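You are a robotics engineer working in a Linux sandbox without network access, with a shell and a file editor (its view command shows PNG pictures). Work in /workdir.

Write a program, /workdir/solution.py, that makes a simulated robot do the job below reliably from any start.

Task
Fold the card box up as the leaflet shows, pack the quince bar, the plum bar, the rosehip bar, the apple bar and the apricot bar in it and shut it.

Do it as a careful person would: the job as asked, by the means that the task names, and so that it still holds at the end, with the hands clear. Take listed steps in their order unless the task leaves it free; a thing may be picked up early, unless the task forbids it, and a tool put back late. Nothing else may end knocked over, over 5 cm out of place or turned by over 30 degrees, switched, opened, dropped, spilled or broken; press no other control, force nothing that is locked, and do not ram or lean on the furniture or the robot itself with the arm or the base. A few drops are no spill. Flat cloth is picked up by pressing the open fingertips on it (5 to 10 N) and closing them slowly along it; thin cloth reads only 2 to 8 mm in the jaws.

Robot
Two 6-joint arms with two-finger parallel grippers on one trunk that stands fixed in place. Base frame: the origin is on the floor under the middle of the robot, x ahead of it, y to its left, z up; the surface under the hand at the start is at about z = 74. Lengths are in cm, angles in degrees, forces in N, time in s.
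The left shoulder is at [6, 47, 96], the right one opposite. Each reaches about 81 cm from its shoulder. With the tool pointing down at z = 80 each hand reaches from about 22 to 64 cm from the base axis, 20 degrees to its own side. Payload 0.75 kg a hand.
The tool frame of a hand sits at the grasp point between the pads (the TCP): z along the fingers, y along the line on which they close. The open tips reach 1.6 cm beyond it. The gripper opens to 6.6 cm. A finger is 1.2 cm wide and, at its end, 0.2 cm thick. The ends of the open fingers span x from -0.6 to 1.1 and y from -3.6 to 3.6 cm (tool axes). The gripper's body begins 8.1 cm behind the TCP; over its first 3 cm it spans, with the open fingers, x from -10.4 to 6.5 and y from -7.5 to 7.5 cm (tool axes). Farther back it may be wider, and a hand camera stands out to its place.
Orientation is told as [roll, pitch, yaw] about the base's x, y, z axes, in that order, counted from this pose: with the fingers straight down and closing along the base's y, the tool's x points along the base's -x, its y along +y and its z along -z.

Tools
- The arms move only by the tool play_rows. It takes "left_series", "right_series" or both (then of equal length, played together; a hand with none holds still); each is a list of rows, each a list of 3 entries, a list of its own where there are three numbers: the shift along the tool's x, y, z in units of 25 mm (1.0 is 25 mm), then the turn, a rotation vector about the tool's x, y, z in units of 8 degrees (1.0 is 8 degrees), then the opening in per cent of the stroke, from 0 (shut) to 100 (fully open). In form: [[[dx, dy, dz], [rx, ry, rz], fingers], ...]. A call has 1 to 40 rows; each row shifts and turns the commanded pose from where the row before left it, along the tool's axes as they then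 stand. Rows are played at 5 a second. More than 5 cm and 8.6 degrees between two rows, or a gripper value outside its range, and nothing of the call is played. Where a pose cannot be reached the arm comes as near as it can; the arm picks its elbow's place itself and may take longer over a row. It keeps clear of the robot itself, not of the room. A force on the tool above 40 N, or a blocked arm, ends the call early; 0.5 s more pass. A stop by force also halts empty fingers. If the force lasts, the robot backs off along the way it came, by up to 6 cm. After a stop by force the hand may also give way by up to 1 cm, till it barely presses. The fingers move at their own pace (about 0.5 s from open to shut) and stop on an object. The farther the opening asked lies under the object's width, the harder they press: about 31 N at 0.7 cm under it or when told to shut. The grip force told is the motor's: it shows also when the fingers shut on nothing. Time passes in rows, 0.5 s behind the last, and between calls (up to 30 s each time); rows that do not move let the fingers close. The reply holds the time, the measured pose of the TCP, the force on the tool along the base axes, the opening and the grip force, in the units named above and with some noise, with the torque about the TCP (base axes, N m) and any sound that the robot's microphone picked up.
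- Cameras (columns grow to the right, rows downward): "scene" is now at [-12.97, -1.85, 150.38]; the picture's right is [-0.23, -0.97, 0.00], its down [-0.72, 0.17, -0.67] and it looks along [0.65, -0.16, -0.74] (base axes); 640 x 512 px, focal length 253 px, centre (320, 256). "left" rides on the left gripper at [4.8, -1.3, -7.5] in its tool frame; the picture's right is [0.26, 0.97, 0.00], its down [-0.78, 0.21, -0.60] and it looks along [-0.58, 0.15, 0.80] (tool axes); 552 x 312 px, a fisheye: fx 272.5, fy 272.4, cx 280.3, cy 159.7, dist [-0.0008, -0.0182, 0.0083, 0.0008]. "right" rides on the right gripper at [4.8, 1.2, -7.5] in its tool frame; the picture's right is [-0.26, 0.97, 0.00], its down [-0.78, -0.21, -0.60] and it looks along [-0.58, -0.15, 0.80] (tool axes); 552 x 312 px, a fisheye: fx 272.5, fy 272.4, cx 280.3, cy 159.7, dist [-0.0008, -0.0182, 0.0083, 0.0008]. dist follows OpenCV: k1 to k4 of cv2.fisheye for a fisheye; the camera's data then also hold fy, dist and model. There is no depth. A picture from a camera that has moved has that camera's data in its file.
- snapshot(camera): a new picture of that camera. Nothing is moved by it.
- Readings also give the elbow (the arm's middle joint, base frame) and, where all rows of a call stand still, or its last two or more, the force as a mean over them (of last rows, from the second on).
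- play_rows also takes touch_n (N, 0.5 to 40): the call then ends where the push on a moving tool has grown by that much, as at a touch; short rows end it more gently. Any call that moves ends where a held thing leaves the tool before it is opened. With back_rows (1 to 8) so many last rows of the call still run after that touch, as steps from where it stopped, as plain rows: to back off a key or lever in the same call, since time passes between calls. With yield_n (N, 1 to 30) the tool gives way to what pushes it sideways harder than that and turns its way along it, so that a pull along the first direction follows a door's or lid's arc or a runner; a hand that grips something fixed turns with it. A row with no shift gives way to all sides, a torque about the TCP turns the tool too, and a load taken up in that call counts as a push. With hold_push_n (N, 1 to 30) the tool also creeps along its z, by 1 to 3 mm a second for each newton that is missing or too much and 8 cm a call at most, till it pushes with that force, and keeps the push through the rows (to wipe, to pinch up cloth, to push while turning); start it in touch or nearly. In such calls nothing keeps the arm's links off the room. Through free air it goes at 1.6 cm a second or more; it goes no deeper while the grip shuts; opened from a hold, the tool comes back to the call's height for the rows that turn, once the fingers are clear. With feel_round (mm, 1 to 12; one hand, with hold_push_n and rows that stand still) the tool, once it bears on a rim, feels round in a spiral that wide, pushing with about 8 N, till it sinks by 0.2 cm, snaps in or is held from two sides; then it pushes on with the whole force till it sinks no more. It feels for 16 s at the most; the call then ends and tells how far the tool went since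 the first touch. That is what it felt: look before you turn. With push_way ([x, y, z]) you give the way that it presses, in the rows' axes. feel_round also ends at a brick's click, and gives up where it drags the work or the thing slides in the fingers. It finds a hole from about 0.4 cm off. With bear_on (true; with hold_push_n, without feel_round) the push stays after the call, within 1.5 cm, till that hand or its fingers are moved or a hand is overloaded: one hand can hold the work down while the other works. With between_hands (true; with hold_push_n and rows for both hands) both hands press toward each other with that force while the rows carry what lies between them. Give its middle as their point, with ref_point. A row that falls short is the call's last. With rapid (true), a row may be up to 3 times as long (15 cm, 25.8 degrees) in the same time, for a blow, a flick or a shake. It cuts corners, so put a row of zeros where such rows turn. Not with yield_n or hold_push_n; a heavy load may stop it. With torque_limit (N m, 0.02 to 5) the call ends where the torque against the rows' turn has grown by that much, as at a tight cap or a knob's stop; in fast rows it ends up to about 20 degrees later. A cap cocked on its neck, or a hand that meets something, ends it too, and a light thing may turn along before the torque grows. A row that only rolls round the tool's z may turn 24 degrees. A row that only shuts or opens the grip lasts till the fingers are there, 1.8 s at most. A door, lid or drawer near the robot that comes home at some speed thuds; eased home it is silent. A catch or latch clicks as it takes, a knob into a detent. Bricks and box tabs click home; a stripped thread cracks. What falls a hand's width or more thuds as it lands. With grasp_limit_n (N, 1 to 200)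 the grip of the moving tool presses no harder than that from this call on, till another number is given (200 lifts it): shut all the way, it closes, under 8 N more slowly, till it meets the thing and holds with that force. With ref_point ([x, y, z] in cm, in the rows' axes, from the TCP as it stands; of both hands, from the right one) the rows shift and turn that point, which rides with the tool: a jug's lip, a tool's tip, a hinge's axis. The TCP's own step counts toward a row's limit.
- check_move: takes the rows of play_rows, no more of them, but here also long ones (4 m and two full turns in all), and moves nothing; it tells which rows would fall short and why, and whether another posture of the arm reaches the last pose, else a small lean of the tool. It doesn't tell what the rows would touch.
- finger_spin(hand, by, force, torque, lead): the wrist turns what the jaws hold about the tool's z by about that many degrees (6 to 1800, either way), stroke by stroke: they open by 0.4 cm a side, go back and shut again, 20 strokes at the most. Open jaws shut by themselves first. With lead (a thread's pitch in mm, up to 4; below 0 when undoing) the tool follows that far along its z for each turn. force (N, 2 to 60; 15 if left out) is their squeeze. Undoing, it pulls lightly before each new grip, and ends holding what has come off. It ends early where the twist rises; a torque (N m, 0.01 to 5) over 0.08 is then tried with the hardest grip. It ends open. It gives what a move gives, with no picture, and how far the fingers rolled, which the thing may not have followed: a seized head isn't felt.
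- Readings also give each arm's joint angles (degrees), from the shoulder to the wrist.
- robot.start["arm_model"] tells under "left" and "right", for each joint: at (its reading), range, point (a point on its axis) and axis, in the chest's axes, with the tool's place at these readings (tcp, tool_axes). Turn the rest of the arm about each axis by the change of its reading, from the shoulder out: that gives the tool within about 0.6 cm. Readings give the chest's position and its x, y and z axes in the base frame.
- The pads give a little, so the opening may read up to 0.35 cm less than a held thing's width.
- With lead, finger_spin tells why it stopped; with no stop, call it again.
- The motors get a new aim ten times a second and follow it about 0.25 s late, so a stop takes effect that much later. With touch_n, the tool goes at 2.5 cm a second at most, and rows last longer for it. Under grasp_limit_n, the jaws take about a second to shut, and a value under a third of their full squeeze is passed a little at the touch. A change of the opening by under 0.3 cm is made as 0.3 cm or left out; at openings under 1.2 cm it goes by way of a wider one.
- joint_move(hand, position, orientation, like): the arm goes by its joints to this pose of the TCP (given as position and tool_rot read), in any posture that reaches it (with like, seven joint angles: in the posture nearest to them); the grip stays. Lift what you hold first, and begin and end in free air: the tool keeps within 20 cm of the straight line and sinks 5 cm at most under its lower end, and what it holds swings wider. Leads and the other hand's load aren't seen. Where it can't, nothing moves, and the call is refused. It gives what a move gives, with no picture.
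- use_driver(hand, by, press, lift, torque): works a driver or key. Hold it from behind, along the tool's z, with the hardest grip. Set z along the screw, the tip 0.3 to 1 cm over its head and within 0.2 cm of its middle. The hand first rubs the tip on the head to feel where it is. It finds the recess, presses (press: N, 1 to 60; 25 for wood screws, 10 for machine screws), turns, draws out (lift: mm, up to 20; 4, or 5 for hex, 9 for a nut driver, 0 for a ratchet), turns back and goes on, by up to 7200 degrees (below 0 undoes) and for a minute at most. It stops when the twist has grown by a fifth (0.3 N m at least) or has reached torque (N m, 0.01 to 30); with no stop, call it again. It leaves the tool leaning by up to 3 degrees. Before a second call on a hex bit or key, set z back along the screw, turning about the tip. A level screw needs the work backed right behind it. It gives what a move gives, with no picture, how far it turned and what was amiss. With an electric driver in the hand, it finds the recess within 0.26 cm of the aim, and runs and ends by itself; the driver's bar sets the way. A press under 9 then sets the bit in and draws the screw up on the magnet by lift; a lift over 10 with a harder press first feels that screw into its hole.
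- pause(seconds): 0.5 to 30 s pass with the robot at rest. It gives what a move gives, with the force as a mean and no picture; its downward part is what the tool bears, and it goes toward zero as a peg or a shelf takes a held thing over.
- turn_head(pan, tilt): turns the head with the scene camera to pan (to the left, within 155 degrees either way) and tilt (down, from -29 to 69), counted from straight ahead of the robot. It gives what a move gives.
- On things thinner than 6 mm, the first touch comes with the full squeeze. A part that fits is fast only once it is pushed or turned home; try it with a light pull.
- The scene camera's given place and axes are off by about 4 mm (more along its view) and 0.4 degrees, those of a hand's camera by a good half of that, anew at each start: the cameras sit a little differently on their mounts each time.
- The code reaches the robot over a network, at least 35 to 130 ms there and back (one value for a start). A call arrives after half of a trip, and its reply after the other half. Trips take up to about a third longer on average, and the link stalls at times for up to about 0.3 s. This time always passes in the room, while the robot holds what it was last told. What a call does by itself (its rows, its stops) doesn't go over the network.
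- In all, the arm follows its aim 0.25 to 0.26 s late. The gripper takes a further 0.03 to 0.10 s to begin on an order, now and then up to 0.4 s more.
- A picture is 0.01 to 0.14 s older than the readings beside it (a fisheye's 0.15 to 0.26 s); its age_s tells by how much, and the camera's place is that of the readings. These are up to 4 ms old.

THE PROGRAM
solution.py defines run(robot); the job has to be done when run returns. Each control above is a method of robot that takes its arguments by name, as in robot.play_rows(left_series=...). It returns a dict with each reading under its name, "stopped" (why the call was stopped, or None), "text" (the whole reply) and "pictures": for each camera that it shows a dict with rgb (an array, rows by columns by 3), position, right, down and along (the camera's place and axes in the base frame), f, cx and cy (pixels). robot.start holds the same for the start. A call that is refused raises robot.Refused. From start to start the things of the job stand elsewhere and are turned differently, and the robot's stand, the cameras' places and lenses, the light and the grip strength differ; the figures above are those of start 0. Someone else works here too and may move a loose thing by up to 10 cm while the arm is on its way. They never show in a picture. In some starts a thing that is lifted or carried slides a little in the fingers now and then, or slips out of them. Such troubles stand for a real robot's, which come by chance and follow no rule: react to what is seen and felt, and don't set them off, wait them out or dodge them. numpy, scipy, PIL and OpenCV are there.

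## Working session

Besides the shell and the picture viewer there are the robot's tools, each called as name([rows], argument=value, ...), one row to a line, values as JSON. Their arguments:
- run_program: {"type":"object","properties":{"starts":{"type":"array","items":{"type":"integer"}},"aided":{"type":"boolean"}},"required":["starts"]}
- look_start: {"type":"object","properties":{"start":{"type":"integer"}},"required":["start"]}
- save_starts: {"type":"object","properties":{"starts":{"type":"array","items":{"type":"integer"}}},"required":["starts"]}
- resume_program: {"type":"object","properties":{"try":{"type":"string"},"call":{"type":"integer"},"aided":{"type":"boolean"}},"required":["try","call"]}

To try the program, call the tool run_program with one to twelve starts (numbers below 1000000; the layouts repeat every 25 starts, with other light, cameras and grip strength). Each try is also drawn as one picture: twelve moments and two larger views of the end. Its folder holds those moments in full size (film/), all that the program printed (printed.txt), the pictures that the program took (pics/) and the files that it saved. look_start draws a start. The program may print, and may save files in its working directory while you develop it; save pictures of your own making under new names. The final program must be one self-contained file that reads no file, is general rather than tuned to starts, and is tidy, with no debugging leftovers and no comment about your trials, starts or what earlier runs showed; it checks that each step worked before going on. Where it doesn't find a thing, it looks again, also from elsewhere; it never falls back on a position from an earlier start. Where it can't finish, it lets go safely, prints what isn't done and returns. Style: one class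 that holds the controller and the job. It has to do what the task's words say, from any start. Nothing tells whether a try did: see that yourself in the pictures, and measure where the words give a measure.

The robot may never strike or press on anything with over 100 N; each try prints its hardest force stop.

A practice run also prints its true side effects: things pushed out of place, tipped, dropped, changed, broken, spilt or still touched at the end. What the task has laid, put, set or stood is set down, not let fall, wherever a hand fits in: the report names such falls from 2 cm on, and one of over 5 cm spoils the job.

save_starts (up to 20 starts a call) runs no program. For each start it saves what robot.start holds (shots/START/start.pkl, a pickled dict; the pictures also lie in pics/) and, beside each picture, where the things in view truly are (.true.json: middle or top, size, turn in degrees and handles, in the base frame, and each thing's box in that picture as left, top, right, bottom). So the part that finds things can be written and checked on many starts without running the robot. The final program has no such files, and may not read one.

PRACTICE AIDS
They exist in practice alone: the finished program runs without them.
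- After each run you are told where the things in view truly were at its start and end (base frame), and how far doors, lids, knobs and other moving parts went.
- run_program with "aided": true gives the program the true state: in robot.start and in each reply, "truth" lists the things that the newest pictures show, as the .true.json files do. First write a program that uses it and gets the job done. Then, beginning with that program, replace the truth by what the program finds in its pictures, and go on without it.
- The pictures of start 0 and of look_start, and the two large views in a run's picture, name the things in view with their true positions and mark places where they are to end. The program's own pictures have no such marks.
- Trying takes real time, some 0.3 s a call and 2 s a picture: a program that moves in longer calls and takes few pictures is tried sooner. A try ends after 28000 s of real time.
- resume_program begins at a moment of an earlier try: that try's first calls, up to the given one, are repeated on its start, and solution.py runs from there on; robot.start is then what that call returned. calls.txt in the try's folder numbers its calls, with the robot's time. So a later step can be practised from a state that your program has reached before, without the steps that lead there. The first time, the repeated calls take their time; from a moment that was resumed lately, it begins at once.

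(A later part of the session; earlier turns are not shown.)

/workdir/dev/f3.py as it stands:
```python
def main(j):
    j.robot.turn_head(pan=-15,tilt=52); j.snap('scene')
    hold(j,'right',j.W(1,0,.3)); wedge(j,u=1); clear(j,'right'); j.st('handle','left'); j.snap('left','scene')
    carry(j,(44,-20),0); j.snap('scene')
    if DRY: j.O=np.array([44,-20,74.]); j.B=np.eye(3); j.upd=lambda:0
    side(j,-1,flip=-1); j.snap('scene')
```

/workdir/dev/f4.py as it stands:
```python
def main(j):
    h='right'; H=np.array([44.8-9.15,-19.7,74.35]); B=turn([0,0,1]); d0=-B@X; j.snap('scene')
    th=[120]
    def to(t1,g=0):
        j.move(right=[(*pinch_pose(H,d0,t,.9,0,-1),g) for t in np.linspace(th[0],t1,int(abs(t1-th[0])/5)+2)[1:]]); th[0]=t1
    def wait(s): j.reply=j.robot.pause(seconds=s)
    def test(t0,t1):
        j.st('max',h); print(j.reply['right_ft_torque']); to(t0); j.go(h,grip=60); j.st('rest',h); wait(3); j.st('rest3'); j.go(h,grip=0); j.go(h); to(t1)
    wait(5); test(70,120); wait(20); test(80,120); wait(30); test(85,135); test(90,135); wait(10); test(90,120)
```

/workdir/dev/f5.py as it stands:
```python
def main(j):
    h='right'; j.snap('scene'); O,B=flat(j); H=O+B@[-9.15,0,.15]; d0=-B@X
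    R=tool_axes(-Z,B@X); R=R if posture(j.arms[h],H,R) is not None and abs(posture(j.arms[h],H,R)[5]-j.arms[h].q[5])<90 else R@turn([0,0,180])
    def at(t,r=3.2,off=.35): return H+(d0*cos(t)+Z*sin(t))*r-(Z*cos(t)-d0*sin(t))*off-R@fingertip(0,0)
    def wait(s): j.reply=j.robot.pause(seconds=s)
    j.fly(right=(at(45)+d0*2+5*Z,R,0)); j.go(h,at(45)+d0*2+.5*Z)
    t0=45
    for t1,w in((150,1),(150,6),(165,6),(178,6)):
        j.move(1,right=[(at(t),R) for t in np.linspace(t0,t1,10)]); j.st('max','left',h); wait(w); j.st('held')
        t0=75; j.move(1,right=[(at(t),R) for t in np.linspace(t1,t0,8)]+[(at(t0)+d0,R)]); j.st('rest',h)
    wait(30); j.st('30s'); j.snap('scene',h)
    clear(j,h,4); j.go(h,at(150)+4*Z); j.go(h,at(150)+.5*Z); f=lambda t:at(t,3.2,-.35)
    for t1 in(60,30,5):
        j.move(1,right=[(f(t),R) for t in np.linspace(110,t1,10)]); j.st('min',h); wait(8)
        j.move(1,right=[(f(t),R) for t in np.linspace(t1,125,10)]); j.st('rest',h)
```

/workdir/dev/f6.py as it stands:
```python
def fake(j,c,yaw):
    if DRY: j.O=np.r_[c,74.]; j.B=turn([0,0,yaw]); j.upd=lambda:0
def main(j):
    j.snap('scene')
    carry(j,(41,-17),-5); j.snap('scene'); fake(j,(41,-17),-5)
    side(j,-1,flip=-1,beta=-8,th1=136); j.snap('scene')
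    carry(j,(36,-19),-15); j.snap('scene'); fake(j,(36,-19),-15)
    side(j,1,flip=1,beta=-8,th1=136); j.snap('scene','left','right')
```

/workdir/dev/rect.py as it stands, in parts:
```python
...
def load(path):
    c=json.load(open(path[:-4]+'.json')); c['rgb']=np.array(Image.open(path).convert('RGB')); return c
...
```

```bash
cd /workdir; cat dev/f7.py dev/f8.py dev/ops5.py dev/ops6.py dev/g1.py dev/g2.py dev/g3.py dev/g4.py
```

```text
def place(j,c,yaw): carry(j,c,yaw); j.snap('scene'); fake(j,c,yaw)
def main(j):
    j.snap('scene')
    place(j,(41,-17),-5); side(j,-1,flip=-1,beta=-8,th1=136); j.snap('scene')
    place(j,(36,-19),-15); side(j,1,flip=1,beta=-8,th1=136); j.snap('scene')
    place(j,(35,-21.5),-10); ear(j,1,1,87,1); j.snap('scene'); ear(j,1,-1,87,1)
    place(j,(42,-17),0); ear(j,-1,1,87,-1); j.snap('scene'); ear(j,-1,-1,87,-1); j.snap('scene')
    place(j,(37,-10),-5); hold3(j,-2.5,20); j.snap('scene')
    front(j); j.snap('scene','left'); j.st('end')
def main(j):
    j.snap('scene'); h='left'; O,B=flat(j); v=B@Y
    def at(y,z,phi,w):
        R=tool_axes(-v*sin(phi)-Z*cos(phi),v*cos(phi)-Z*sin(phi)); return O+B@[0,y,z]-R@fingertip(1,w),R
    j.go(h,grip=40); j.move(.5,left=[(*at(9.85,1.1,0,2.6),40,-2*Z)]); j.st('low',h)
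    j.go(h,grip=0,load=-3*v); j.st('shut',h)
    for k in range(2):
        j.move(1,3,left=[(*at(9.85,1.1,9,1.3),0,-3*v)]); j.st('up',h)
        j.move(1,3,left=[(*at(9.85,1.1,-3,1.3),0,-3*v)]); j.st('down',h)
    j.go(h,grip=50); j.st('open',h); clear(j,h); j.snap('left','scene'); j.st('clear')

def place(j,c,yaw): carry(j,c,yaw); j.snap('scene'); fake(j,c,yaw)
def grab(j,lean=15):
    O,B=flat(j); R=tool_axes(B@(-Z*cos(lean)+X*sin(lean)),B@Y); p=O+B@[0,9.33,1.5]-R@fingertip(0,0)
    j.fly(left=(p+5*Z,R,55)); j.go('left',p); shut(j,'left'); j.st('grabbed','left')
def crease(j,H,d0,piv,roll,beta=0,flip=1,th0=38,th1=140,gap=1.0,top=175,r=2.1,hold_s=6):
    h='right'; O,B=flat(j); pl,Rl=j.aim('left'); H=np.array([*H,.15]); d0=np.array([*d0,0.]); piv=O+B@[*piv,0]
    def lifted(t):
        D=turn(B@np.cross(d0,Z)*roll*t); return piv+D@(pl-piv),D@Rl,piv+D@(O-piv),D@B
    def at(O,B,th,w=.3,gap=gap,dz=0):
        p,R=pinch_pose(O+B@(H+dz*Z),B@d0,th,gap,beta,flip,.3,B@Z); return p-R[:,1]*flip*(w-.3)/2,R
    p1,R1,O1,B1=lifted(1); p,R=at(O1,B1,th0,5)
    j.move(left=[lifted(t)[:2] for t in(.3,.6,1)]); j.fly(right=(p-R[:,2]*6+2*Z,R,75)); j.snap('scene'); j.st('rolled','left'); print('   expect',np.round(O1-74*Z,1),np.round(turn_of(B1)))
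    drop=0
    if not DRY:
        O1,B1=j.O,j.B; F=frames(O1,B1,{'back wall':j.A['B'],'lid':j.A['Lid']})['lid']; O1,B1=F[1],F[0]
    p,R=at(O1,B1,th0,5,dz=.7)
    j.move(1.,right=[(p+B1@d0*4.5+B1@Z*1.5,R),(p,R)]); j.st('insert',h)
    j.move(.5,right=[(*at(O1,B1,th0,1.5),23)]); shut(j,h); j.st('close','left',h)
    L=[];Rr=[]
    for t in np.linspace(0,1,12)[1:]:
        a,b,O2,B2=lifted(1-t); L.append((a,b)); Rr.append(at(O2,B2,th0+(90-th0)*t,dz=.2))
    j.move(3,8,left=L,right=Rr); j.st('down','left',h)
    j.go(h,grip=25); j.go(h,*at(O,B,90,gap=r)); shut(j,h); j.st('seated',h)
    j.move(right=[at(O,B,t,gap=r) for t in np.linspace(90,th1,11)[1:]]); j.st('fold','left',h)
    D=B@d0
    def fork(t,tool,w,N):
        R=at(O,B,tool)[1]; n=Z*cos(t)-D*sin(t); return O+B@H+(D*cos(t)+Z*sin(t))*r-n*.15-R@fingertip(-flip,w),R,w/.066,n*N
    j.move(.3,right=[fork(th1+3,th1,1.3,3),fork(150,th1,1.3,4)]); j.st('fork',h)
    j.move(.5,5,right=[fork(150,120,1.8,4),fork(152,100,2.8,4)]); j.st('upright',h)
    j.move(.3,right=[fork(top,100,2.8,5)]); j.st('press',h); wait(j,hold_s); j.st('held')
    j.move(1,right=[fork(150,100,2.8,2),fork(120,100,2.8,0),fork(85,100,2.8,0)]); clear(j,h,5); j.snap('scene'); j.st('free',h)
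def clamp(j,H,d0,flip,A=4.1,N=14,path=((15,6.4),(22,5.0),(25,3.7),(20,2.8),(10,2.2)),hold_s=6,beta=0):
    h='right'; O,B=flat(j); D=B@[*d0,0]; H=O+B@[*H,.15]
    def at(tau,w,dz=0,N=0):
        R=pinch_pose(H,D,90+tau,1,beta,flip)[1]; return H-D*A+Z*(.15+dz)-R@fingertip(flip,w),R,w/.066,-N*(Z+D*.15*(w<6))
    p,R,g,_=at(*path[0],6); j.fly(right=(p,R,g)); j.move(1.,right=[at(*path[0],1),at(*path[0]),at(*path[0],0,N)]); j.st('anchor',h)
    for a,b in zip(path,path[1:]):
        j.move(.3,2,right=[at(*b,0,N)]); j.st('w%.1f'%b[1],h)
    wait(j,hold_s); j.st('held')
    j.move(.6,right=[at(*path[1],0,N),at(*path[0],0,N),at(*path[0],5)]); j.snap('scene'); j.st('free',h)
def lid_tip(O,B,g,l,r,off=0):
    F=frames(O,B,{'back wall':g,'lid':l})['lid']; return F[0]@[0,-13.74-r,-off]+F[1]
def lid_up(j):
    h='right'; O,B=flat(j); pl,Rl=j.aim('left'); piv=O+B@[0,9.82,0]; D=turn(B@X*-10); v=B@Y
    def at(P,e):
        R=tool_axes(v*cos(e)-Z*sin(e),Z); return P-R@fingertip(-1,6.6),R,100
    clear(j,h,6); j.fly(right=at(O+B@[0,-38,12],25)); j.move(left=[(piv+D@(pl-piv),D@Rl)],right=[at(O+B@[0,-37,3.5],25)]); j.move(right=[at(O+B@[0,-28.5,3.5],25)]); j.st('under',h)
    j.move(1.,left=[(pl,Rl)],right=[at(lid_tip(O,B,18,5,14.8,.3),25)]); j.st('lowered',h)
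    for a,b in((18,50),(50,90)):
        j.move(right=[at(lid_tip(O,B,g,10,np.interp(g,(18,90),(14.8,16)),.3),np.interp(g,(30,90),(25,45))) for g in np.linspace(a,b,9)[1:]]); j.snap('scene'); j.st('up%d'%b,h)
    j.move(right=[at(lid_tip(O,B,90,25,16,.3),45)]); wait(j,6)
    j.move(right=[at(lid_tip(O,B,g,l,16,.3),e) for g,l,e in((80,20,40),(65,15,33),(48,10,25))]); p,R=j.aim(h); j.move(right=[(p-R[:,2]*7-Z,R),(p-R[:,2]*9+6*Z,R)])
def lid_shut(j):
    h='right'; O,B=flat(j); v=B@Y
    def at(l,g=90,r=15,off=.3):
        e=np.interp(l,(10,80),(45,70)); R=tool_axes(v*cos(e)-Z*sin(e),Z); w=np.interp(l,(10,40),(6.6,6.6)); return lid_tip(O,B,g,l,r,off)-R@fingertip(-1,w),R
    j.move(right=[at(l) for l in np.linspace(10,40,7)[1:]]); j.snap('scene'); j.st('l40',h)
    j.go('left',grip=45); p,R=j.aim('left'); j.move(left=[(p+4*Z,R),(p+4*Z+16*v,R)]); j.st('left off')
    for a,b in((40,70),(70,78),(78,83),(83,90),(90,92)):
        j.move(1.,right=[at(l) for l in np.linspace(a,b,4)[1:]]); j.st('l%d'%b,h)
    j.snap('scene','left'); wait(j,8); j.st('held',h); clear(j,h,10); j.snap('scene'); j.st('free'); wait(j,10); j.snap('scene','left'); j.st('later')

def twist(j,H,d0,piv,roll,beta=0,flip=1,th0=38,th1=112,gap=1.0,r=2.0,hold_s=5):
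    h='right'; O,B=flat(j); pl,Rl=j.aim('left'); H=np.array([*H,.15]); d0=np.array([*d0,0.]); piv=O+B@[*piv,0]
    def lifted(t):
        D=turn(B@np.cross(d0,Z)*roll*t); return piv+D@(pl-piv),D@Rl,piv+D@(O-piv),D@B
    def at(O,B,th,w=.3,gap=gap,dz=0):
        p,R=pinch_pose(O+B@(H+dz*Z),B@d0,th,gap,beta,flip,.3,B@Z); return p-R[:,1]*flip*(w-.3)/2,R
    p1,R1,O1,B1=lifted(1); p,R=at(O1,B1,th0,5)
    j.fly(right=(p-R[:,2]*6+B@d0*2+2*Z,R,75)); j.move(left=[lifted(t)[:2] for t in(.3,.6,1)])
    p,R=at(O1,B1,th0,5,dz=.5)
    j.move(1.,right=[(p+B1@d0*4.5+B1@Z*1.5,R),(p,R)])
    j.move(.5,right=[(*at(O1,B1,th0,1.5),23)]); shut(j,h); j.st('close','left',h)
    L=[];Rr=[]
    for t in np.linspace(0,1,12)[1:]:
        a,b,O2,B2=lifted(1-t); L.append((a,b)); Rr.append(at(O2,B2,th0+(90-th0)*t,dz=.2))
    j.move(3,8,left=L,right=Rr)
    if th1>120: j.go(h,grip=25); j.go(h,*at(O,B,90,gap=r)); shut(j,h)
    else: r=gap
    j.move(right=[at(O,B,t,gap=r) for t in np.linspace(90,th1,int((th1-90)/5)+2)[1:]]); j.st('fold','left',h); wait(j,hold_s)
    j.move(3,7,right=[at(O,B,t,gap=r) for t in np.linspace(th1,.585*th1+5,9)[1:]]); j.go(h,grip=30); p,R=j.aim(h); j.move(right=[(p-R[:,2]*4,R),(p-R[:,2]*4+4*Z,R)]); j.snap('scene'); j.st('free',h)
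def bar_pose(c,a,tilt,z=.6):
    R=tool_axes(a*sin(tilt)-Z*cos(tilt),np.cross(Z,a)); return c+z*Z-R@fingertip(0,0)+a*.0,R
def pack(j,name,slot):
    h='left'; j.snap('scene'); O,B=flat(j); t=j.T.get(name+' bar') or j.T0[name+' bar']; c=np.r_[t['centre'][:2],74]; a=turn([0,0,t['yaw']])@Y
    if a@(c-j.arms[h].shoulder)<0: a=-a
    p,R=bar_pose(c,a,20); j.fly(left=(p+7*Z,R,100)); j.go(h,p); j.go(h,grip=0,grasp_limit_n=6); j.st('got '+name,h); clear(j,h,8)
    p,R=bar_pose(O+B@[*slot,.3],-B@Y,20); j.fly(left=(p+7*Z,R)); j.move(1.,left=[(p+Z,R),(p,R)]); j.go(h,grip=78); j.st('put',h); clear(j,h,8)
def lid_at(O,B,tot,u,l,r):
    g=min(tot-10,90) ; F=frames(O,B,{'back wall':g,'lid':tot-g})['lid']; return F[0]@[u,-13.74-l,.15+r]+F[1],F[0]@Z
def tuck(j):
    O,B=flat(j); u,v=B@X,B@Y
    def right(tot,ub,l=14):
        P,n=lid_at(O,B,tot,ub,l,2.2); e=np.interp(tot,(70,125,180),(15,42,60)); y=u*cos(21)+n*sin(21); z=v*cos(e)-Z*sin(e); z=z-y*(z@y)
        R=tool_axes(z,-y); return P-R@fingertip(-1,6.6),R,100
    def left(tot,ub,l=14):
        P,n=lid_at(O,B,tot,-ub-.15,l,2.2); R=tool_axes(u*.57-v*.15-Z*.8,v); return P-R@fingertip(0,0),R,0
    p,R,_=right(40,11.5); j.fly(right=(p-R[:,2]*7+u*2,R,100)); j.move(right=[right(t,11.5) for t in np.linspace(40,119,15)]); j.snap('scene','right'); j.st('pushed','right')
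    j.go('left',grip=60); p,R=j.aim('left'); j.move(left=[(p+3.3*Z+v,R),(p+4*Z+7*v,R)]); j.snap('scene'); j.st('let go'); O,B=flat(j); u,v=B@X,B@Y
    p,R,_=left(119,14); j.fly(left=(p+v*9,R,0)); j.move(left=[left(119,14),left(119,11.3)],right=[right(119,11.3)]); j.snap('scene'); j.st('ready','left','right')
    for ub,N in((9.9,0),(9.7,2),(9.4,4),(9,6),(8.5,8)):
        j.move(.25,left=[(*left(119,ub),N*u)]*2,right=[(*right(119,ub),-N*u)]*2); j.snap('scene'); j.st('N%d'%N,'left','right')
        if not DRY and norm(j.O-O)>2.5: raise Failed('slid')
    j.snap('left','right')
    for a,b in((119,138),(138,156)):
        T=np.linspace(a,b,7)[1:]; j.move(left=[(*left(t,8.5),N*u) for t in T],right=[(*right(t,8.5),-N*u) for t in T]); j.snap('scene'); j.st('down%d'%b,'left','right')
    j.move(.4,left=[left(156,9),left(156,11.5)],right=[right(156,9),right(156,11.5)]); clear(j,'left',8); j.snap('scene'); j.st('let go','right')
    j.move(right=[right(t,11.5) for t in np.linspace(156,180,9)[1:]]); j.go('right',load=-5*Z); j.snap('scene'); j.st('pressed','right'); wait(j,8); clear(j,'right',12); j.snap('scene','right'); j.st('free')
    wait(j,20); j.snap('scene','right'); j.st('later')
def main(j):
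    j.snap('scene'); j.go('right'); clear(j,'right',14); grab(j)
    place(j,(36,-4),10)
    crease(j,(-8.71,-23),(-1,0),(11.9,0),20,beta=-10,flip=-1,top=165)
    crease(j,(0,-32.1),(0,-1),(0,9.82),10,beta=0,flip=1)
    place(j,(38,-4),-12)
    crease(j,(8.71,-23),(1,0),(-9.3,0),20,beta=-10,flip=1,top=165)
def main(j):
    j.snap('scene'); clamp(j,(8.71,-23),(1,0),1,beta=-10); place(j,(38,-8),0); lid_up(j); lid_shut(j)
def main(j):
    j.snap('scene'); j.T0=dict(j.T)
    for k,c,y in(('quince',(30.2,12.1),-94),('plum',(52.4,24.4),-158),('rosehip',(45.8,14.8),-52),('apple',(32.7,23.3),-172)): j.T0[k+' bar']=dict(centre=c,yaw=y)
    fake(j,(36,-4),10)
    clamp(j,(0,-32.1),(0,-1),1)
    place(j,(40,-4),-18)
    twist(j,(8.71,-23),(1,0),(-10.3,0),20,beta=-10,flip=1,th1=115)
    place(j,(35,-1.5),-5); lid_up(j); j.snap('scene','right'); j.st('lid up')
    j.go('left',grip=40); clear(j,'left',8); j.snap('scene'); j.st('left off')
    for k,s in(('quince',(0,0)),('apple',(-5.1,-4.2)),('rosehip',(5.1,-4.2)),('plum',(-5.1,3.8))): pack(j,k,s)
    j.snap('scene'); j.go('left',grasp_limit_n=200); j.st('packed'); grab(j); place(j,(35,-7),-10); tuck(j)
def main(j): j.snap('scene'); tuck(j)
```

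```bash
cd /workdir; cat dev/dry.py dev/pr.sh dev/calib_cache.py dev/fit0.py dev/reg2.py dev/rect.py dev/sheet.py; ls runs; tail -20 solution.py | cut -c1-200; grep -n "def main" -A8 dev/f3.py dev/f4.py dev/f5.py dev/f6.py | cut -c1-260
```

```text
"""Dry run of solution.py with an ideal robot and a frozen truth: catches reach errors and typos."""
import sys,pickle,json,runpy,os,io,glob,contextlib,traceback,numpy as np
from scipy.spatial.transform import Rotation as Rot
R0=np.diag([-1.,1,-1]); os.makedirs('/tmp/dry',exist_ok=True); os.chdir('/tmp/dry')
M=runpy.run_path('/workdir/solution.py')
def spheres(p,R,w,a,q):
    S=[(0,y*(w/2+o),z,r) for y in(-1,1) for o,z,r in((.3,.8,.7),(.7,-2,1.4),(1.2,-5,2.3))]+[(0,y,-8.7,2.3) for y in(-6,-3,0,3,6)]+[(-6,0,-11.8,3),(-9.3,0,-11.8,3),(4.5,0,-8.3,2.3),(0,0,-12,3.5),(0,0,-16,3.5),(0,0,-20,3.5)]
    S=np.array(S); P=p+S[:,:3]@R.T
    rot,sh=np.eye(3),np.zeros(3)
    for i in range(2):
        pt=rot@a.points[i]+sh; rot=rot@M['turn'](a.axes[i]*(q[i]-a.q0[i])); sh=pt-rot@a.points[i]
    el=rot@a.points[2]+sh; wr=p-20*R[:,2]
    return np.vstack([P,[wr+(el-wr)*t for t in(.2,.4,.6,.8)]]),np.r_[S[:,3],3,3,3,3]
class Fake:
    class Refused(Exception): pass
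    def __init__(s,n):
        s.start=pickle.load(open(f'/workdir/shots/{n}/start.pkl','rb')); t={}
        for c in ('scene','left','right'):
            for x in json.load(open(f'/workdir/shots/{n}/pics/000_{c}.true.json'))['things']: t[x['name']]=x
        s.start['truth']=list(t.values())
        if len(sys.argv)>2:
            d=glob.glob(f'/workdir/runs/{sys.argv[2]}*')[0]; L=pickle.load(open(glob.glob(d+'/**/log.pkl',recursive=True)[0],'rb'))
            k=int(sys.argv[3])-(max(map(int,json.load(open(glob.glob(d+'/**/states.json',recursive=True)[0]))))-max(i for i in range(len(L)) if L[i][0]!='snapshot')) if 0 else int(sys.argv[3])-int(open(d+'/off').read() if os.path.exists(d+'/off') else 0)
            s.start.update(L[k][2])
        s.st={k:v for k,v in s.start.items() if k!='pictures'}; s.j=M['BoxJob'](s); s.q={h:np.array(s.st[h+'_joint angles'])[M['JOINTS']] for h in('left','right')}; s.far={}
        if M.get('STATE'):
            for h in s.q: p,R=M['STATE'][h]['sent']; s.st[h+'_position']=p; s.st[h+'_tool_rot']=list(Rot.from_matrix(np.array(R)@R0).as_euler('xyz',degrees=True))
    def play_rows(s,**kw):
        s.n=getattr(s,'n',0)+1; T={}
        for h in('left','right'):
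            p=np.array(s.st[h+'_position']);R=Rot.from_euler('xyz',s.st[h+'_tool_rot'],degrees=True).as_matrix()@R0; a=s.j.arms[h]
            assert len(kw.get(h+'_series',[]))<=40
            T[h]=[spheres(p,R,s.st[h+'_gripper_width'],a,s.q[h])]
            for r in kw.get(h+'_series',[]):
                assert np.linalg.norm(r[0])<=2 and np.linalg.norm(r[1])<=8.6/8+1e-6,r
                p=p+R@np.array(r[0])*2.5; R=R@Rot.from_rotvec(np.radians(np.array(r[1])*8)).as_matrix(); q=M['inverse'](a,p,R,s.q[h])
                if q is not None: s.q[h]=q
                s.far[h]=max(s.far.get(h,0),round(float(np.linalg.norm(p-20*R[:,2]-a.shoulder)),1)); s.far[h+'q5']=min(s.far.get(h+'q5',99),round(float(s.q[h][4])))
                s.st[h+'_gripper_width']=max(.3,r[2]*.066); T[h].append(spheres(p,R,r[2]*.066,a,s.q[h]))
                if np.linalg.norm(p-20*R[:,2]-a.shoulder)>57: s.warn('far '+h,57-np.linalg.norm(p-20*R[:,2]-a.shoulder))
                if s.q[h][4]<12: s.warn('q5 '+h,s.q[h][4])
            s.st[h+'_position']=list(p); s.st[h+'_tool_rot']=list(Rot.from_matrix(R@R0).as_euler('xyz',degrees=True)); s.st[h+'_joint angles']=list(np.insert(s.q[h],2,0))
        for i in range(max(map(len,T.values()))):
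            (P,r),(Q,t)=[T[h][min(i,len(T[h])-1)] for h in T]; d=(np.linalg.norm(P[:,None]-Q,axis=2)-r[:,None]-t).min()
            if d<2: s.warn('hands',d)
            for h,(P,r) in (('left',(P,r)),('right',(Q,t))):
                d=(np.hypot(np.maximum(P[:,0]-18,0),np.maximum(P[:,2]-83,0))-r).min()
                if d<1.5: s.warn('deck '+h,d)
        return dict(s.st)
    def warn(s,k,d):
        fr=[f for f in traceback.extract_stack() if 'solution' in f.filename and f.name not in('run','g','play','move','go','fly','<module>')]
        k=k+' @'+'/'.join('%s:%d'%(f.name,f.lineno) for f in fr[-2:]); W[k]=min(W.get(k,99),round(float(d),1))
    def pause(s,**k): return dict(s.st)
    def turn_head(s,**k): return dict(s.st)
    def snapshot(s,camera): return dict(s.st,pictures=s.start['pictures'])
W={}; b=io.StringIO(); f=Fake(int(sys.argv[1]))
try:
    with contextlib.redirect_stdout(b): M['run'](f)
    print('dry ok',len(b.getvalue().split('\n')),'lines',f.far)
except Exception:
    print(b.getvalue()[-300:]); t=traceback.format_exc().split('\n'); print('\n'.join(l for l in t if 'solution.py' in l or 'Error' in l or 'Failed' in l)[-900:])
for k,v in W.items(): print('  WARN',k,v)
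#!/bin/bash
# pr.sh RUN [from] [to]: printed lines without the tray's angles
sed -n "${2:-1},${3:-\$}p" /workdir/runs/$1*/printed.txt | sed -E 's/ (R|L|RF|LF|RB|LB)=(8[6-9]|9[01])//g; s/ F=(8[89]|9[01]) T=(79|8[0-2]) I=(9[7-9]|10[01])//' | cut -c1-220
import sys; sys.path.insert(0,'/workdir/dev')
from reg2 import *
CAL={}
for run in sorted({o['run'] for o in out}):
    for h in('right','left'):
        A,D=prep(run,h); sg=np.array(S0); ex=lambda d,y:0
        f=lambda x:np.r_[np.concatenate([d['Lw']@(pred(A,d,x,ex,h)-d['xd']) for d in D]),x/sg]
        r=least_squares(f,np.zeros(len(sg)),max_nfev=10); CAL.setdefault(int(run.split('start')[1]),{})[h]=np.round(r.x,3).tolist()
        e=np.array([pred(A,d,r.x,ex,h)-d['x'] for d in D]); print(run,h,len(D),np.median(abs(e),0))
json.dump(CAL,open('dev/cal.json','w'))
import sys,glob,json,pickle,numpy as np,cv2
sys.path.insert(0,'/workdir/dev')
from rect import *
from base import rv,rvec,rot,Arm
from scipy.ndimage import map_coordinates as mc
np.set_printoptions(precision=2,suppress=True,linewidth=200)
try: HALF=np.load('/workdir/dev/half.npy')
except: HALF=np.array([(0,18.5),(8.7,18.5),(8.7,14.45),(9.3,14.45),(12,14.45),(13.25,12),(13.25,-12),(12,-14),(9.3,-14),(9.0,-14),(11.9,-16.5),(11.9,-29),(9,-32),(8.5,-32.3),(8,-35.5),(0,-35.5)])
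def outline(step=0.5):
    P=np.vstack([HALF,(HALF*[-1,1])[::-1]]); o=[]
    for a,b in zip(P[:-1],P[1:]):
        L=np.linalg.norm(b-a)
        if L<0.7: continue
        t=(b-a)/L; n=np.array([-t[1],t[0]])
        for s in np.linspace(0.3,L-0.3,max(1,int(L/step))): o.append(np.r_[a+t*s,t,n])
    return np.array(o)
def truebox(log):
    t={}
    for e in log:
        for x in e[2].get('truth') or []: t[x['name']]=x
    known={'card box':(0,0),'card box back wall':(0,-11.72),'card box front wall':(0,11.74),'card box inner wall':(0,16.47),'card box wall top':(0,14.12),'card box left side':(11.21,0),'card box right side':(-11.21,0),'card box lid':(0,-22.95),'card box left front ear':(11.2,11.9),'card box right front ear':(-11.2,11.9),'card box left back ear':(11.18,-11.66),'card box right back ear':(-11.18,-11.66)}
    A=np.array([v for k,v in known.items() if k in t]); Bq=np.array([t[k]['centre'][:2] for k in known if k in t])
    a=A-A.mean(0); b=Bq-Bq.mean(0); th=np.arctan2((a[:,0]*b[:,1]-a[:,1]*b[:,0]).sum(),(a*b).sum()); B=rv([0,0,np.degrees(th)])
    return np.r_[Bq.mean(0)-B[:2,:2]@A.mean(0),74.],B
def moved(c,x):
    R=rv(x[3:]); d=dict(c); d['position']=np.array(c['position'])+x[:3]
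    for k in('right','down','along'): d[k]=R@np.array(c[k])
    return d
def feat(c,s=0.8):
    im=cv2.GaussianBlur(c['rgb'].astype(np.float32),(0,0),s); return np.log((im[...,0]+8)/(im[...,2]+8)),im.max(2),im
def samp(F,px,order=1): return mc(F,[px[...,1]-.5,px[...,0]-.5],order=order,cval=np.nan)
def fit(c,O,B,mask=None,x=None):
    o=outline(); F,V,im=feat(c); z3=lambda a:np.c_[a,np.zeros(len(a))]
    N=z3(o[:,4:6])@B.T; T=z3(o[:,2:4])@B.T; P=O+z3(o[:,:2])@B.T
    P[:,2]+=np.where(((np.array(c['position'])-P)*N).sum(1)>0,0.0,0.3)
    F=F.copy(); Bl=im[...,2].copy()
    if mask is not None: F[mask]=np.nan; Bl[mask]=np.nan
    if x is None:
        best=(-1e9,0); Fs=F
        for a in np.arange(-8,8.1,1.):
            for b in np.arange(-8,8.1,1.):
              for g in(-4,0,4):
                xx=np.r_[0,0,0,a*np.array(c['right'])+b*np.array(c['down'])+g*np.array(c['along'])]; d=moved(c,xx)
                s=np.nansum(np.clip(samp(Fs,project(d,P[::2]-N[::2]*.5),0)-samp(Fs,project(d,P[::2]+N[::2]*.5),0),-.3,.3))
                if s>best[0]: best=(s,xx)
        x=best[1]
    for it,rng in enumerate((14,10,6,4,3,3)):
        d=moved(c,x); p=project(d,P); t=project(d,P+T*.05)-p; t/=np.linalg.norm(t,axis=1)[:,None]; n=np.c_[-t[:,1],t[:,0]]
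        n*=np.sign(((project(d,P+N*.05)-p)*n).sum(1))[:,None]
        s=np.arange(-rng-1,rng+1.01,.5); pr=sum(samp(Bl,p[:,None]+s[:,None]*n[:,None]+k*t[:,None]) for k in(-1.5,0,1.5))/3
        g=(pr[:,2:]-pr[:,:-2])/(pr[:,2:]+pr[:,:-2]+10); ok=np.isfinite(g).all(1); g=np.nan_to_num(g)
        g=pr[:,2:]-pr[:,:-2]; g=np.nan_to_num(g)
        k=np.clip(g.argmax(1),1,g.shape[1]-2); i=np.arange(len(g)); a,b,cc=g[i,k-1],g[i,k],g[i,k+1]
        e=s[1:-1][k]+.5*np.clip(.5*(a-cc)/np.minimum(a-2*b+cc,-1e-6),-1,1); ok&=b>5
        J=np.stack([((project(moved(c,x+np.eye(6)[j]*.01),P)-p)*n).sum(1)/.01 for j in range(6)],1)
        dx=np.zeros(6); Pr=np.diag(1/np.array([1.5]*3+[5]*3)**2)
        for sg in (rng/2,rng/3,max(rng/5,.5),max(rng/8,.5)):
            w=ok/(1+((e-J@dx)/sg)**2)**2; H=J.T@(J*w[:,None])+Pr; dx=np.linalg.solve(H,J.T@(w*e)-Pr@x)
        x=x+dx; r=e-J@dx
    return x,H,(np.abs(r[ok])<1).sum(),ok.sum(),np.median(np.abs(r[ok]))
def fmask(files):
    V=np.array([np.array(Image.open(f).convert('RGB')).max(2) for f in files]); m=np.percentile(V,80,axis=0)<95
    return cv2.dilate(m.astype(np.uint8),np.ones((5,5)))>0
if __name__=='__main__':
    out=[]
    for run in sys.argv[1:]:
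        log=pickle.load(open(f'runs/{run}/log.pkl','rb')); O,B=truebox(log)
        for h in('right','left','scene'):
            fs=sorted(glob.glob(f'runs/{run}/pics/*_{h}.png'))[1:]; m=fmask(fs) if h!='scene' else None
            for f in fs:
                c=load(f); x,H,a,b,med=fit(c,O,B,m); k=int(f.split('/')[-1][:3])
                print(run,k,h,x,a,b,'%.2f'%med,np.sqrt(np.diag(np.linalg.inv(H)))) if len(out)%6==0 else 0
                out.append(dict(run=run,f=f,h=h,k=k,x=x,H=H,good=a,n=b,med=med,O=O,B=B,mask=m))
    pickle.dump(out,open('dev/fit0.pkl','wb'))
import sys; sys.path.insert(0,'/workdir/dev')
from reg import *
from scipy.optimize import least_squares
def prep(run,h):
    log=pickle.load(open(f'runs/{run}/log.pkl','rb')); A=Arm(log[0][2]['arm_model'][h],np.array([0,0,96.])); D=data(run,h)
    for d in D:
        c=load(d['f']); d['M']=np.array([c['right'],c['down'],c['along']]).T; Hd=(d['H']-Pr)/.6**2
        d['xd']=np.linalg.solve(Hd+1e-6*np.eye(6),d['H']@d['x']/.6**2); d['Lw']=np.linalg.cholesky(np.linalg.inv(np.linalg.inv(Hd+1e-6*np.eye(6))+np.diag([.02**2]*3+[.05**2]*3))).T
    return A,D
def pred(A,d,x,extra,h):
    dq=x[:6]+extra(d,x[18:]); p,R,_=A.fk(d['q']+dq); sh=np.array([6,47 if h=='left' else -47,96.]); Rb=rv(x[15:18])
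    cp=p+R@(d['R'].T@(d['cp']-d['p'])+x[6:9]); M=R@rv(x[9:12])@d['R'].T
    return np.r_[sh+Rb@(cp-sh)+x[12:15]-d['cp'],rvec(Rb@M)]
S0=[1.5,1.5,1.5,4,3,4]+[.2]*3+[.25]*3+[.5]*3+[.4]*3
if __name__=='__main__':
  for run in sorted({o['run'] for o in out}):
    for h in('right','left'):
        A,D=prep(run,h)
        if len(D)<12: continue
        print(run,h)
        for name,ex,s in (('off',lambda d,y:0,[]),('back',lambda d,y:y*np.sign(d['dq']),[.3]*6),('grav',lambda d,y:np.r_[0,y]*d['g1']/30,[1]*5),('gain',lambda d,y:y*(d['q']-[60,20,80,0,80,0])/57,[.5]*6)):
            sg=np.array(S0+s); f=lambda x:np.r_[np.concatenate([d['Lw']@(pred(A,d,x,ex,h)-d['xd']) for d in D]),x/sg]
            r=least_squares(f,np.zeros(len(sg)),max_nfev=6); chi=(r.fun[:6*len(D)].reshape(-1,6)**2).sum(1)
            print('  %-5s med %.1f mean %.1f'%(name,np.median(chi),chi.mean()),*((np.round(r.x[:6],1),r.x[6:12],r.x[12:18]) if name=='off' else (r.x[18:],)))
import numpy as np, json, cv2
from PIL import Image
def load(path):
    c=json.load(open(path[:-4]+'.json')); c['rgb']=np.array(Image.open(path).convert('RGB')); return c
def project(c,P):
    M=np.array([c['right'],c['down'],c['along']])
    q=(np.asarray(P,float)-np.array(c['position']))@M.T
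    if 'dist' in c:
        r=np.hypot(q[...,0],q[...,1]); th=np.arctan2(r,q[...,2]); k=c['dist']
        td=th*(1+k[0]*th**2+k[1]*th**4+k[2]*th**6+k[3]*th**8)
        s=td/np.maximum(r,1e-9)
        return np.stack([c['cx']+c['f']*s*q[...,0],c['cy']+c['fy']*s*q[...,1]],-1)
    z=np.where(q[...,2]>1e-3,q[...,2],1e-3)
    return np.stack([c['cx']+c['f']*q[...,0]/z,c['cy']+c['f']*q[...,1]/z],-1)
def rect(c,o,u,v,w,h,s):
    "o top-left corner, u to right, v down; w,h cm; s px/cm"
    X,Y=np.meshgrid(np.arange(int(w*s))/s,np.arange(int(h*s))/s)
    P=np.array(o)+X[...,None]*np.array(u)+Y[...,None]*np.array(v)
    px=project(c,P).astype(np.float32)
    return cv2.remap(c['rgb'],px[...,0]-0.5,px[...,1]-0.5,cv2.INTER_CUBIC)
import sys,glob,os
from PIL import Image,ImageDraw
run=sys.argv[1]; pat=sys.argv[2] if len(sys.argv)>2 else ''
fs=sorted(glob.glob(f'/workdir/runs/{run}*/pics/*{pat}*.png'))
fs=[f for f in fs if not os.path.basename(f).startswith('000')]
if len(sys.argv)>3: fs=eval('fs['+sys.argv[3]+']') if ':' in sys.argv[3] else [fs[i] for i in eval('['+sys.argv[3]+']')]
nc=3 if len(fs)>4 else 2
W=Image.new('RGB',(552*nc,312*((len(fs)+nc-1)//nc)))
for i,f in enumerate(fs):
    im=Image.open(f).convert('RGB')
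    if 'scene' in f: im=im.crop((180,120,180+345,120+195)).resize((552,312),Image.LANCZOS)
    else: im=im.rotate(180)
    ImageDraw.Draw(im).text((250,2),os.path.basename(f),fill=(0,255,0))
    W.paste(im,((i%nc)*552,(i//nc)*312))
W.save('/tmp/a.png'); print(len(fs))
003_start0
004_start0
005_start13
006_start13
006_start17
007_start13
008_start13
009_start13
010_start6
011_start6
012_start6
013_start6
014_start6
015_start13
016_start13
017_start17
018_start17
019_start6
020_start6
021_start6
022_start6
023_start6
024_start6
025_start6
026_start6
027_start6
028_start6
029_start6
030_start0
031_start0
032_start0
033_start13
033_start17
033_start6
034_start13
035_start13
036_start13
037_start13
038_start13
039_start13
040_start13
041_start13
042_start13
043_start13
044_start13
045_start13
046_start13
047_start13
048_start13
049_start13
050_start13
051_start13
052_start13
053_start13
054_start13
055_start13
056_start13
057_start13
    def left(tot,ub,l=14):
        P,n=lid_at(O,B,tot,-ub-.15,l,2.2); R=tool_axes(u*.57-v*.15-Z*.8,v); return P-R@fingertip(0,0),R,0
    p,R,_=right(40,11.5); j.fly(right=(p-R[:,2]*7+u*2,R,100)); j.move(right=[right(t,11.5) for t in np.linspace(40,119,15)]); j.snap('scene','right'); j.st('pushed','right')
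    j.go('left',grip=60); p,R=j.aim('left'); j.move(left=[(p+3.3*Z+v,R),(p+4*Z+7*v,R)]); j.snap('scene'); j.st('let go'); O,B=flat(j); u,v=B@X,B@Y
    p,R,_=left(119,14); j.fly(left=(p+v*9,R,0)); j.move(left=[left(119,14),left(119,11.3)],right=[right(119,11.3)]); j.snap('scene'); j.st('ready','left','right')
    for ub,N in((9.9,0),(9.7,2),(9.4,4),(9,6),(8.5,8)):
        j.move(.25,left=[(*left(119,ub),N*u)]*2,right=[(*right(119,ub),-N*u)]*2); j.snap('scene'); j.st('N%d'%N,'left','right')
        if not DRY and norm(j.O-O)>2.5: raise Failed('slid')
    j.snap('left','right')
    for a,b in((119,138),(138,156)):
        T=np.linspace(a,b,7)[1:]; j.move(left=[(*left(t,8.5),N*u) for t in T],right=[(*right(t,8.5),-N*u) for t in T]); j.snap('scene'); j.st('down%d'%b,'left','right')
    j.move(.4,left=[left(156,9),left(156,11.5)],right=[right(156,9),right(156,11.5)]); clear(j,'left',8); j.snap('scene'); j.st('let go','right')
    j.move(right=[right(t,11.5) for t in np.linspace(156,180,9)[1:]]); j.go('right',load=-5*Z); j.snap('scene'); j.st('pressed','right'); wait(j,8); clear(j,'right',12); j.snap('scene','right'); j.st(
    wait(j,20); j.snap('scene','right'); j.st('later')
def main(j): j.snap('scene'); tuck(j)

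START=13
OFF=246
STATE={'left': {'q': [58.55920597914246, 44.735990828310136, 79.197827918875, -11.545375793166059, 46.65590943455396, 57.66149328354828], 'way': [0.824065604308861, 1.0, 0.1079371663496338, -1.0, -1.0
CAL={"13": {"right": [0.819, 0.206, -0.077, -2.691, -0.57, 3.21, -0.267, 0.129, 0.212, 0.001, -0.023, 0.002, -0.193, 0.16, 0.024, -0.076, -0.092, 0.058], "left": [1.505, -0.26, -0.914, -4.63, 1.435, 2
dev/f3.py:1:def main(j):
dev/f3.py-2-    j.robot.turn_head(pan=-15,tilt=52); j.snap('scene')
dev/f3.py-3-    hold(j,'right',j.W(1,0,.3)); wedge(j,u=1); clear(j,'right'); j.st('handle','left'); j.snap('left','scene')
dev/f3.py-4-    carry(j,(44,-20),0); j.snap('scene')
dev/f3.py-5-    if DRY: j.O=np.array([44,-20,74.]); j.B=np.eye(3); j.upd=lambda:0
dev/f3.py-6-    side(j,-1,flip=-1); j.snap('scene')
--
dev/f4.py:1:def main(j):
dev/f4.py-2-    h='right'; H=np.array([44.8-9.15,-19.7,74.35]); B=turn([0,0,1]); d0=-B@X; j.snap('scene')
dev/f4.py-3-    th=[120]
dev/f4.py-4-    def to(t1,g=0):
dev/f4.py-5-        j.move(right=[(*pinch_pose(H,d0,t,.9,0,-1),g) for t in np.linspace(th[0],t1,int(abs(t1-th[0])/5)+2)[1:]]); th[0]=t1
dev/f4.py-6-    def wait(s): j.reply=j.robot.pause(seconds=s)
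dev/f4.py-7-    def test(t0,t1):
dev/f4.py-8-        j.st('max',h); print(j.reply['right_ft_torque']); to(t0); j.go(h,grip=60); j.st('rest',h); wait(3); j.st('rest3'); j.go(h,grip=0); j.go(h); to(t1)
dev/f4.py-9-    wait(5); test(70,120); wait(20); test(80,120); wait(30); test(85,135); test(90,135); wait(10); test(90,120)
--
dev/f5.py:1:def main(j):
dev/f5.py-2-    h='right'; j.snap('scene'); O,B=flat(j); H=O+B@[-9.15,0,.15]; d0=-B@X
dev/f5.py-3-    R=tool_axes(-Z,B@X); R=R if posture(j.arms[h],H,R) is not None and abs(posture(j.arms[h],H,R)[5]-j.arms[h].q[5])<90 else R@turn([0,0,180])
dev/f5.py-4-    def at(t,r=3.2,off=.35): return H+(d0*cos(t)+Z*sin(t))*r-(Z*cos(t)-d0*sin(t))*off-R@fingertip(0,0)
dev/f5.py-5-    def wait(s): j.reply=j.robot.pause(seconds=s)
dev/f5.py-6-    j.fly(right=(at(45)+d0*2+5*Z,R,0)); j.go(h,at(45)+d0*2+.5*Z)
dev/f5.py-7-    t0=45
dev/f5.py-8-    for t1,w in((150,1),(150,6),(165,6),(178,6)):
dev/f5.py-9-        j.move(1,right=[(at(t),R) for t in np.linspace(t0,t1,10)]); j.st('max','left',h); wait(w); j.st('held')
--
dev/f6.py:3:def main(j):
dev/f6.py-4-    j.snap('scene')
dev/f6.py-5-    carry(j,(41,-17),-5); j.snap('scene'); fake(j,(41,-17),-5)
dev/f6.py-6-    side(j,-1,flip=-1,beta=-8,th1=136); j.snap('scene')
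dev/f6.py-7-    carry(j,(36,-19),-15); j.snap('scene'); fake(j,(36,-19),-15)
dev/f6.py-8-    side(j,1,flip=1,beta=-8,th1=136); j.snap('scene','left','right')
```

```bash
cd /workdir
python3 - <<'E'
import json,numpy as np
for n in range(25):
    t={}
    for c in('scene','left','right'):
        for x in json.load(open(f'shots/{n}/pics/000_{c}.true.json'))['things']: t[x['name']]=x
    print(n,'box',np.round(t['card box']['centre'][:2]).astype(int),round(t['card box']['yaw']-180 if t['card box']['yaw']>0 else t['card box']['yaw']+180),' '.join('%s(%d,%d,%d)'%(k[:4],*np.round(x['centre'][:2]),x['yaw']%180) for k,x in t.items() if k.endswith(' bar')),[ (k,np.round(x['centre']).astype(int).tolist()) for k,x in t.items() if not k.endswith(' bar') and not k.startswith('card box')])
E
```

```text
0 box [ 47 -21] -12 quin(36,8,151) plum(48,10,76) rose(33,20,36) appl(52,28,75) apri(38,29,132) []
1 box [ 41 -24] -13 quin(53,13,84) plum(31,19,151) rose(28,-3,62) appl(48,3,11) apri(58,3,17) []
2 box [ 32 -22] -17 quin(29,3,2) plum(28,18,155) rose(47,5,80) appl(36,15,59) apri(50,11,90) []
3 box [ 39 -16] -24 quin(49,10,41) plum(32,12,125) rose(54,29,165) appl(32,21,179) apri(53,19,147) []
4 box [ 49 -24] 2 quin(44,29,74) plum(65,11,124) rose(32,10,132) appl(53,5,99) apri(41,4,174) []
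5 box [ 39 -24] -4 quin(43,22,63) plum(31,14,50) rose(60,16,42) appl(37,4,11) apri(54,-1,16) []
6 box [ 46 -14] -15 quin(50,14,70) plum(60,19,74) rose(30,18,21) appl(42,38,73) apri(38,12,163) []
7 box [ 48 -18] -3 quin(56,10,32) plum(30,12,125) rose(47,6,63) appl(41,20,21) apri(30,3,6) []
8 box [ 40 -28] 13 quin(31,-4,27) plum(36,10,169) rose(44,-2,110) appl(45,10,159) apri(54,-3,165) []
9 box [ 46 -29] -28 quin(47,-3,78) plum(39,-7,143) rose(64,-8,79) appl(33,15,150) apri(62,9,106) [('iron ring weight', [37, 68, 75])]
10 box [ 32 -25] 0 quin(32,0,157) plum(41,6,14) rose(42,24,146) appl(47,-5,15) apri(32,19,156) []
11 box [ 34 -19] -7 quin(30,15,98) plum(36,22,141) rose(55,27,74) appl(42,12,165) apri(56,17,101) []
12 box [ 40 -26] -3 quin(42,7,124) plum(30,2,129) rose(52,19,165) appl(50,8,176) apri(52,-3,76) []
13 box [ 40 -12] 13 quin(30,12,86) plum(52,24,22) rose(46,15,126) appl(33,23,8) apri(59,-2,50) []
14 box [ 51 -21] -7 quin(35,9,96) plum(30,-7,31) rose(37,2,85) appl(41,20,74) apri(46,4,70) []
15 box [ 41 -24] 7 quin(28,8,124) plum(37,8,177) rose(59,-8,152) appl(44,24,152) apri(51,6,85) []
16 box [ 45 -26] -2 quin(34,-1,10) plum(31,22,170) rose(46,-2,116) appl(57,0,28) apri(43,19,63) []
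17 box [39 -8] 23 quin(28,38,13) plum(28,21,16) rose(51,30,154) appl(39,19,113) apri(52,16,176) []
18 box [ 39 -27] -28 quin(32,14,59) plum(43,20,162) rose(34,-4,101) appl(42,8,43) apri(53,2,170) []
19 box [ 34 -26] 4 quin(50,-5,49) plum(36,5,110) rose(30,19,21) appl(47,11,21) apri(58,8,23) []
20 box [ 35 -20] 19 quin(40,7,111) plum(30,12,90) rose(51,26,33) appl(38,27,83) apri(51,-2,158) []
21 box [ 34 -29] -3 quin(44,5,92) plum(48,19,41) rose(58,10,101) appl(32,8,134) apri(53,2,26) []
22 box [ 36 -32] 13 quin(28,12,40) plum(51,-7,98) rose(38,-4,14) appl(38,11,152) apri(51,9,127) []
23 box [ 50 -26] -36 quin(49,11,41) plum(38,5,168) rose(40,12,92) appl(32,20,152) apri(55,-2,108) []
24 box [ 38 -30] -10 quin(37,18,127) plum(39,9,108) rose(30,-2,168) appl(50,-1,118) apri(54,13,15) []
```

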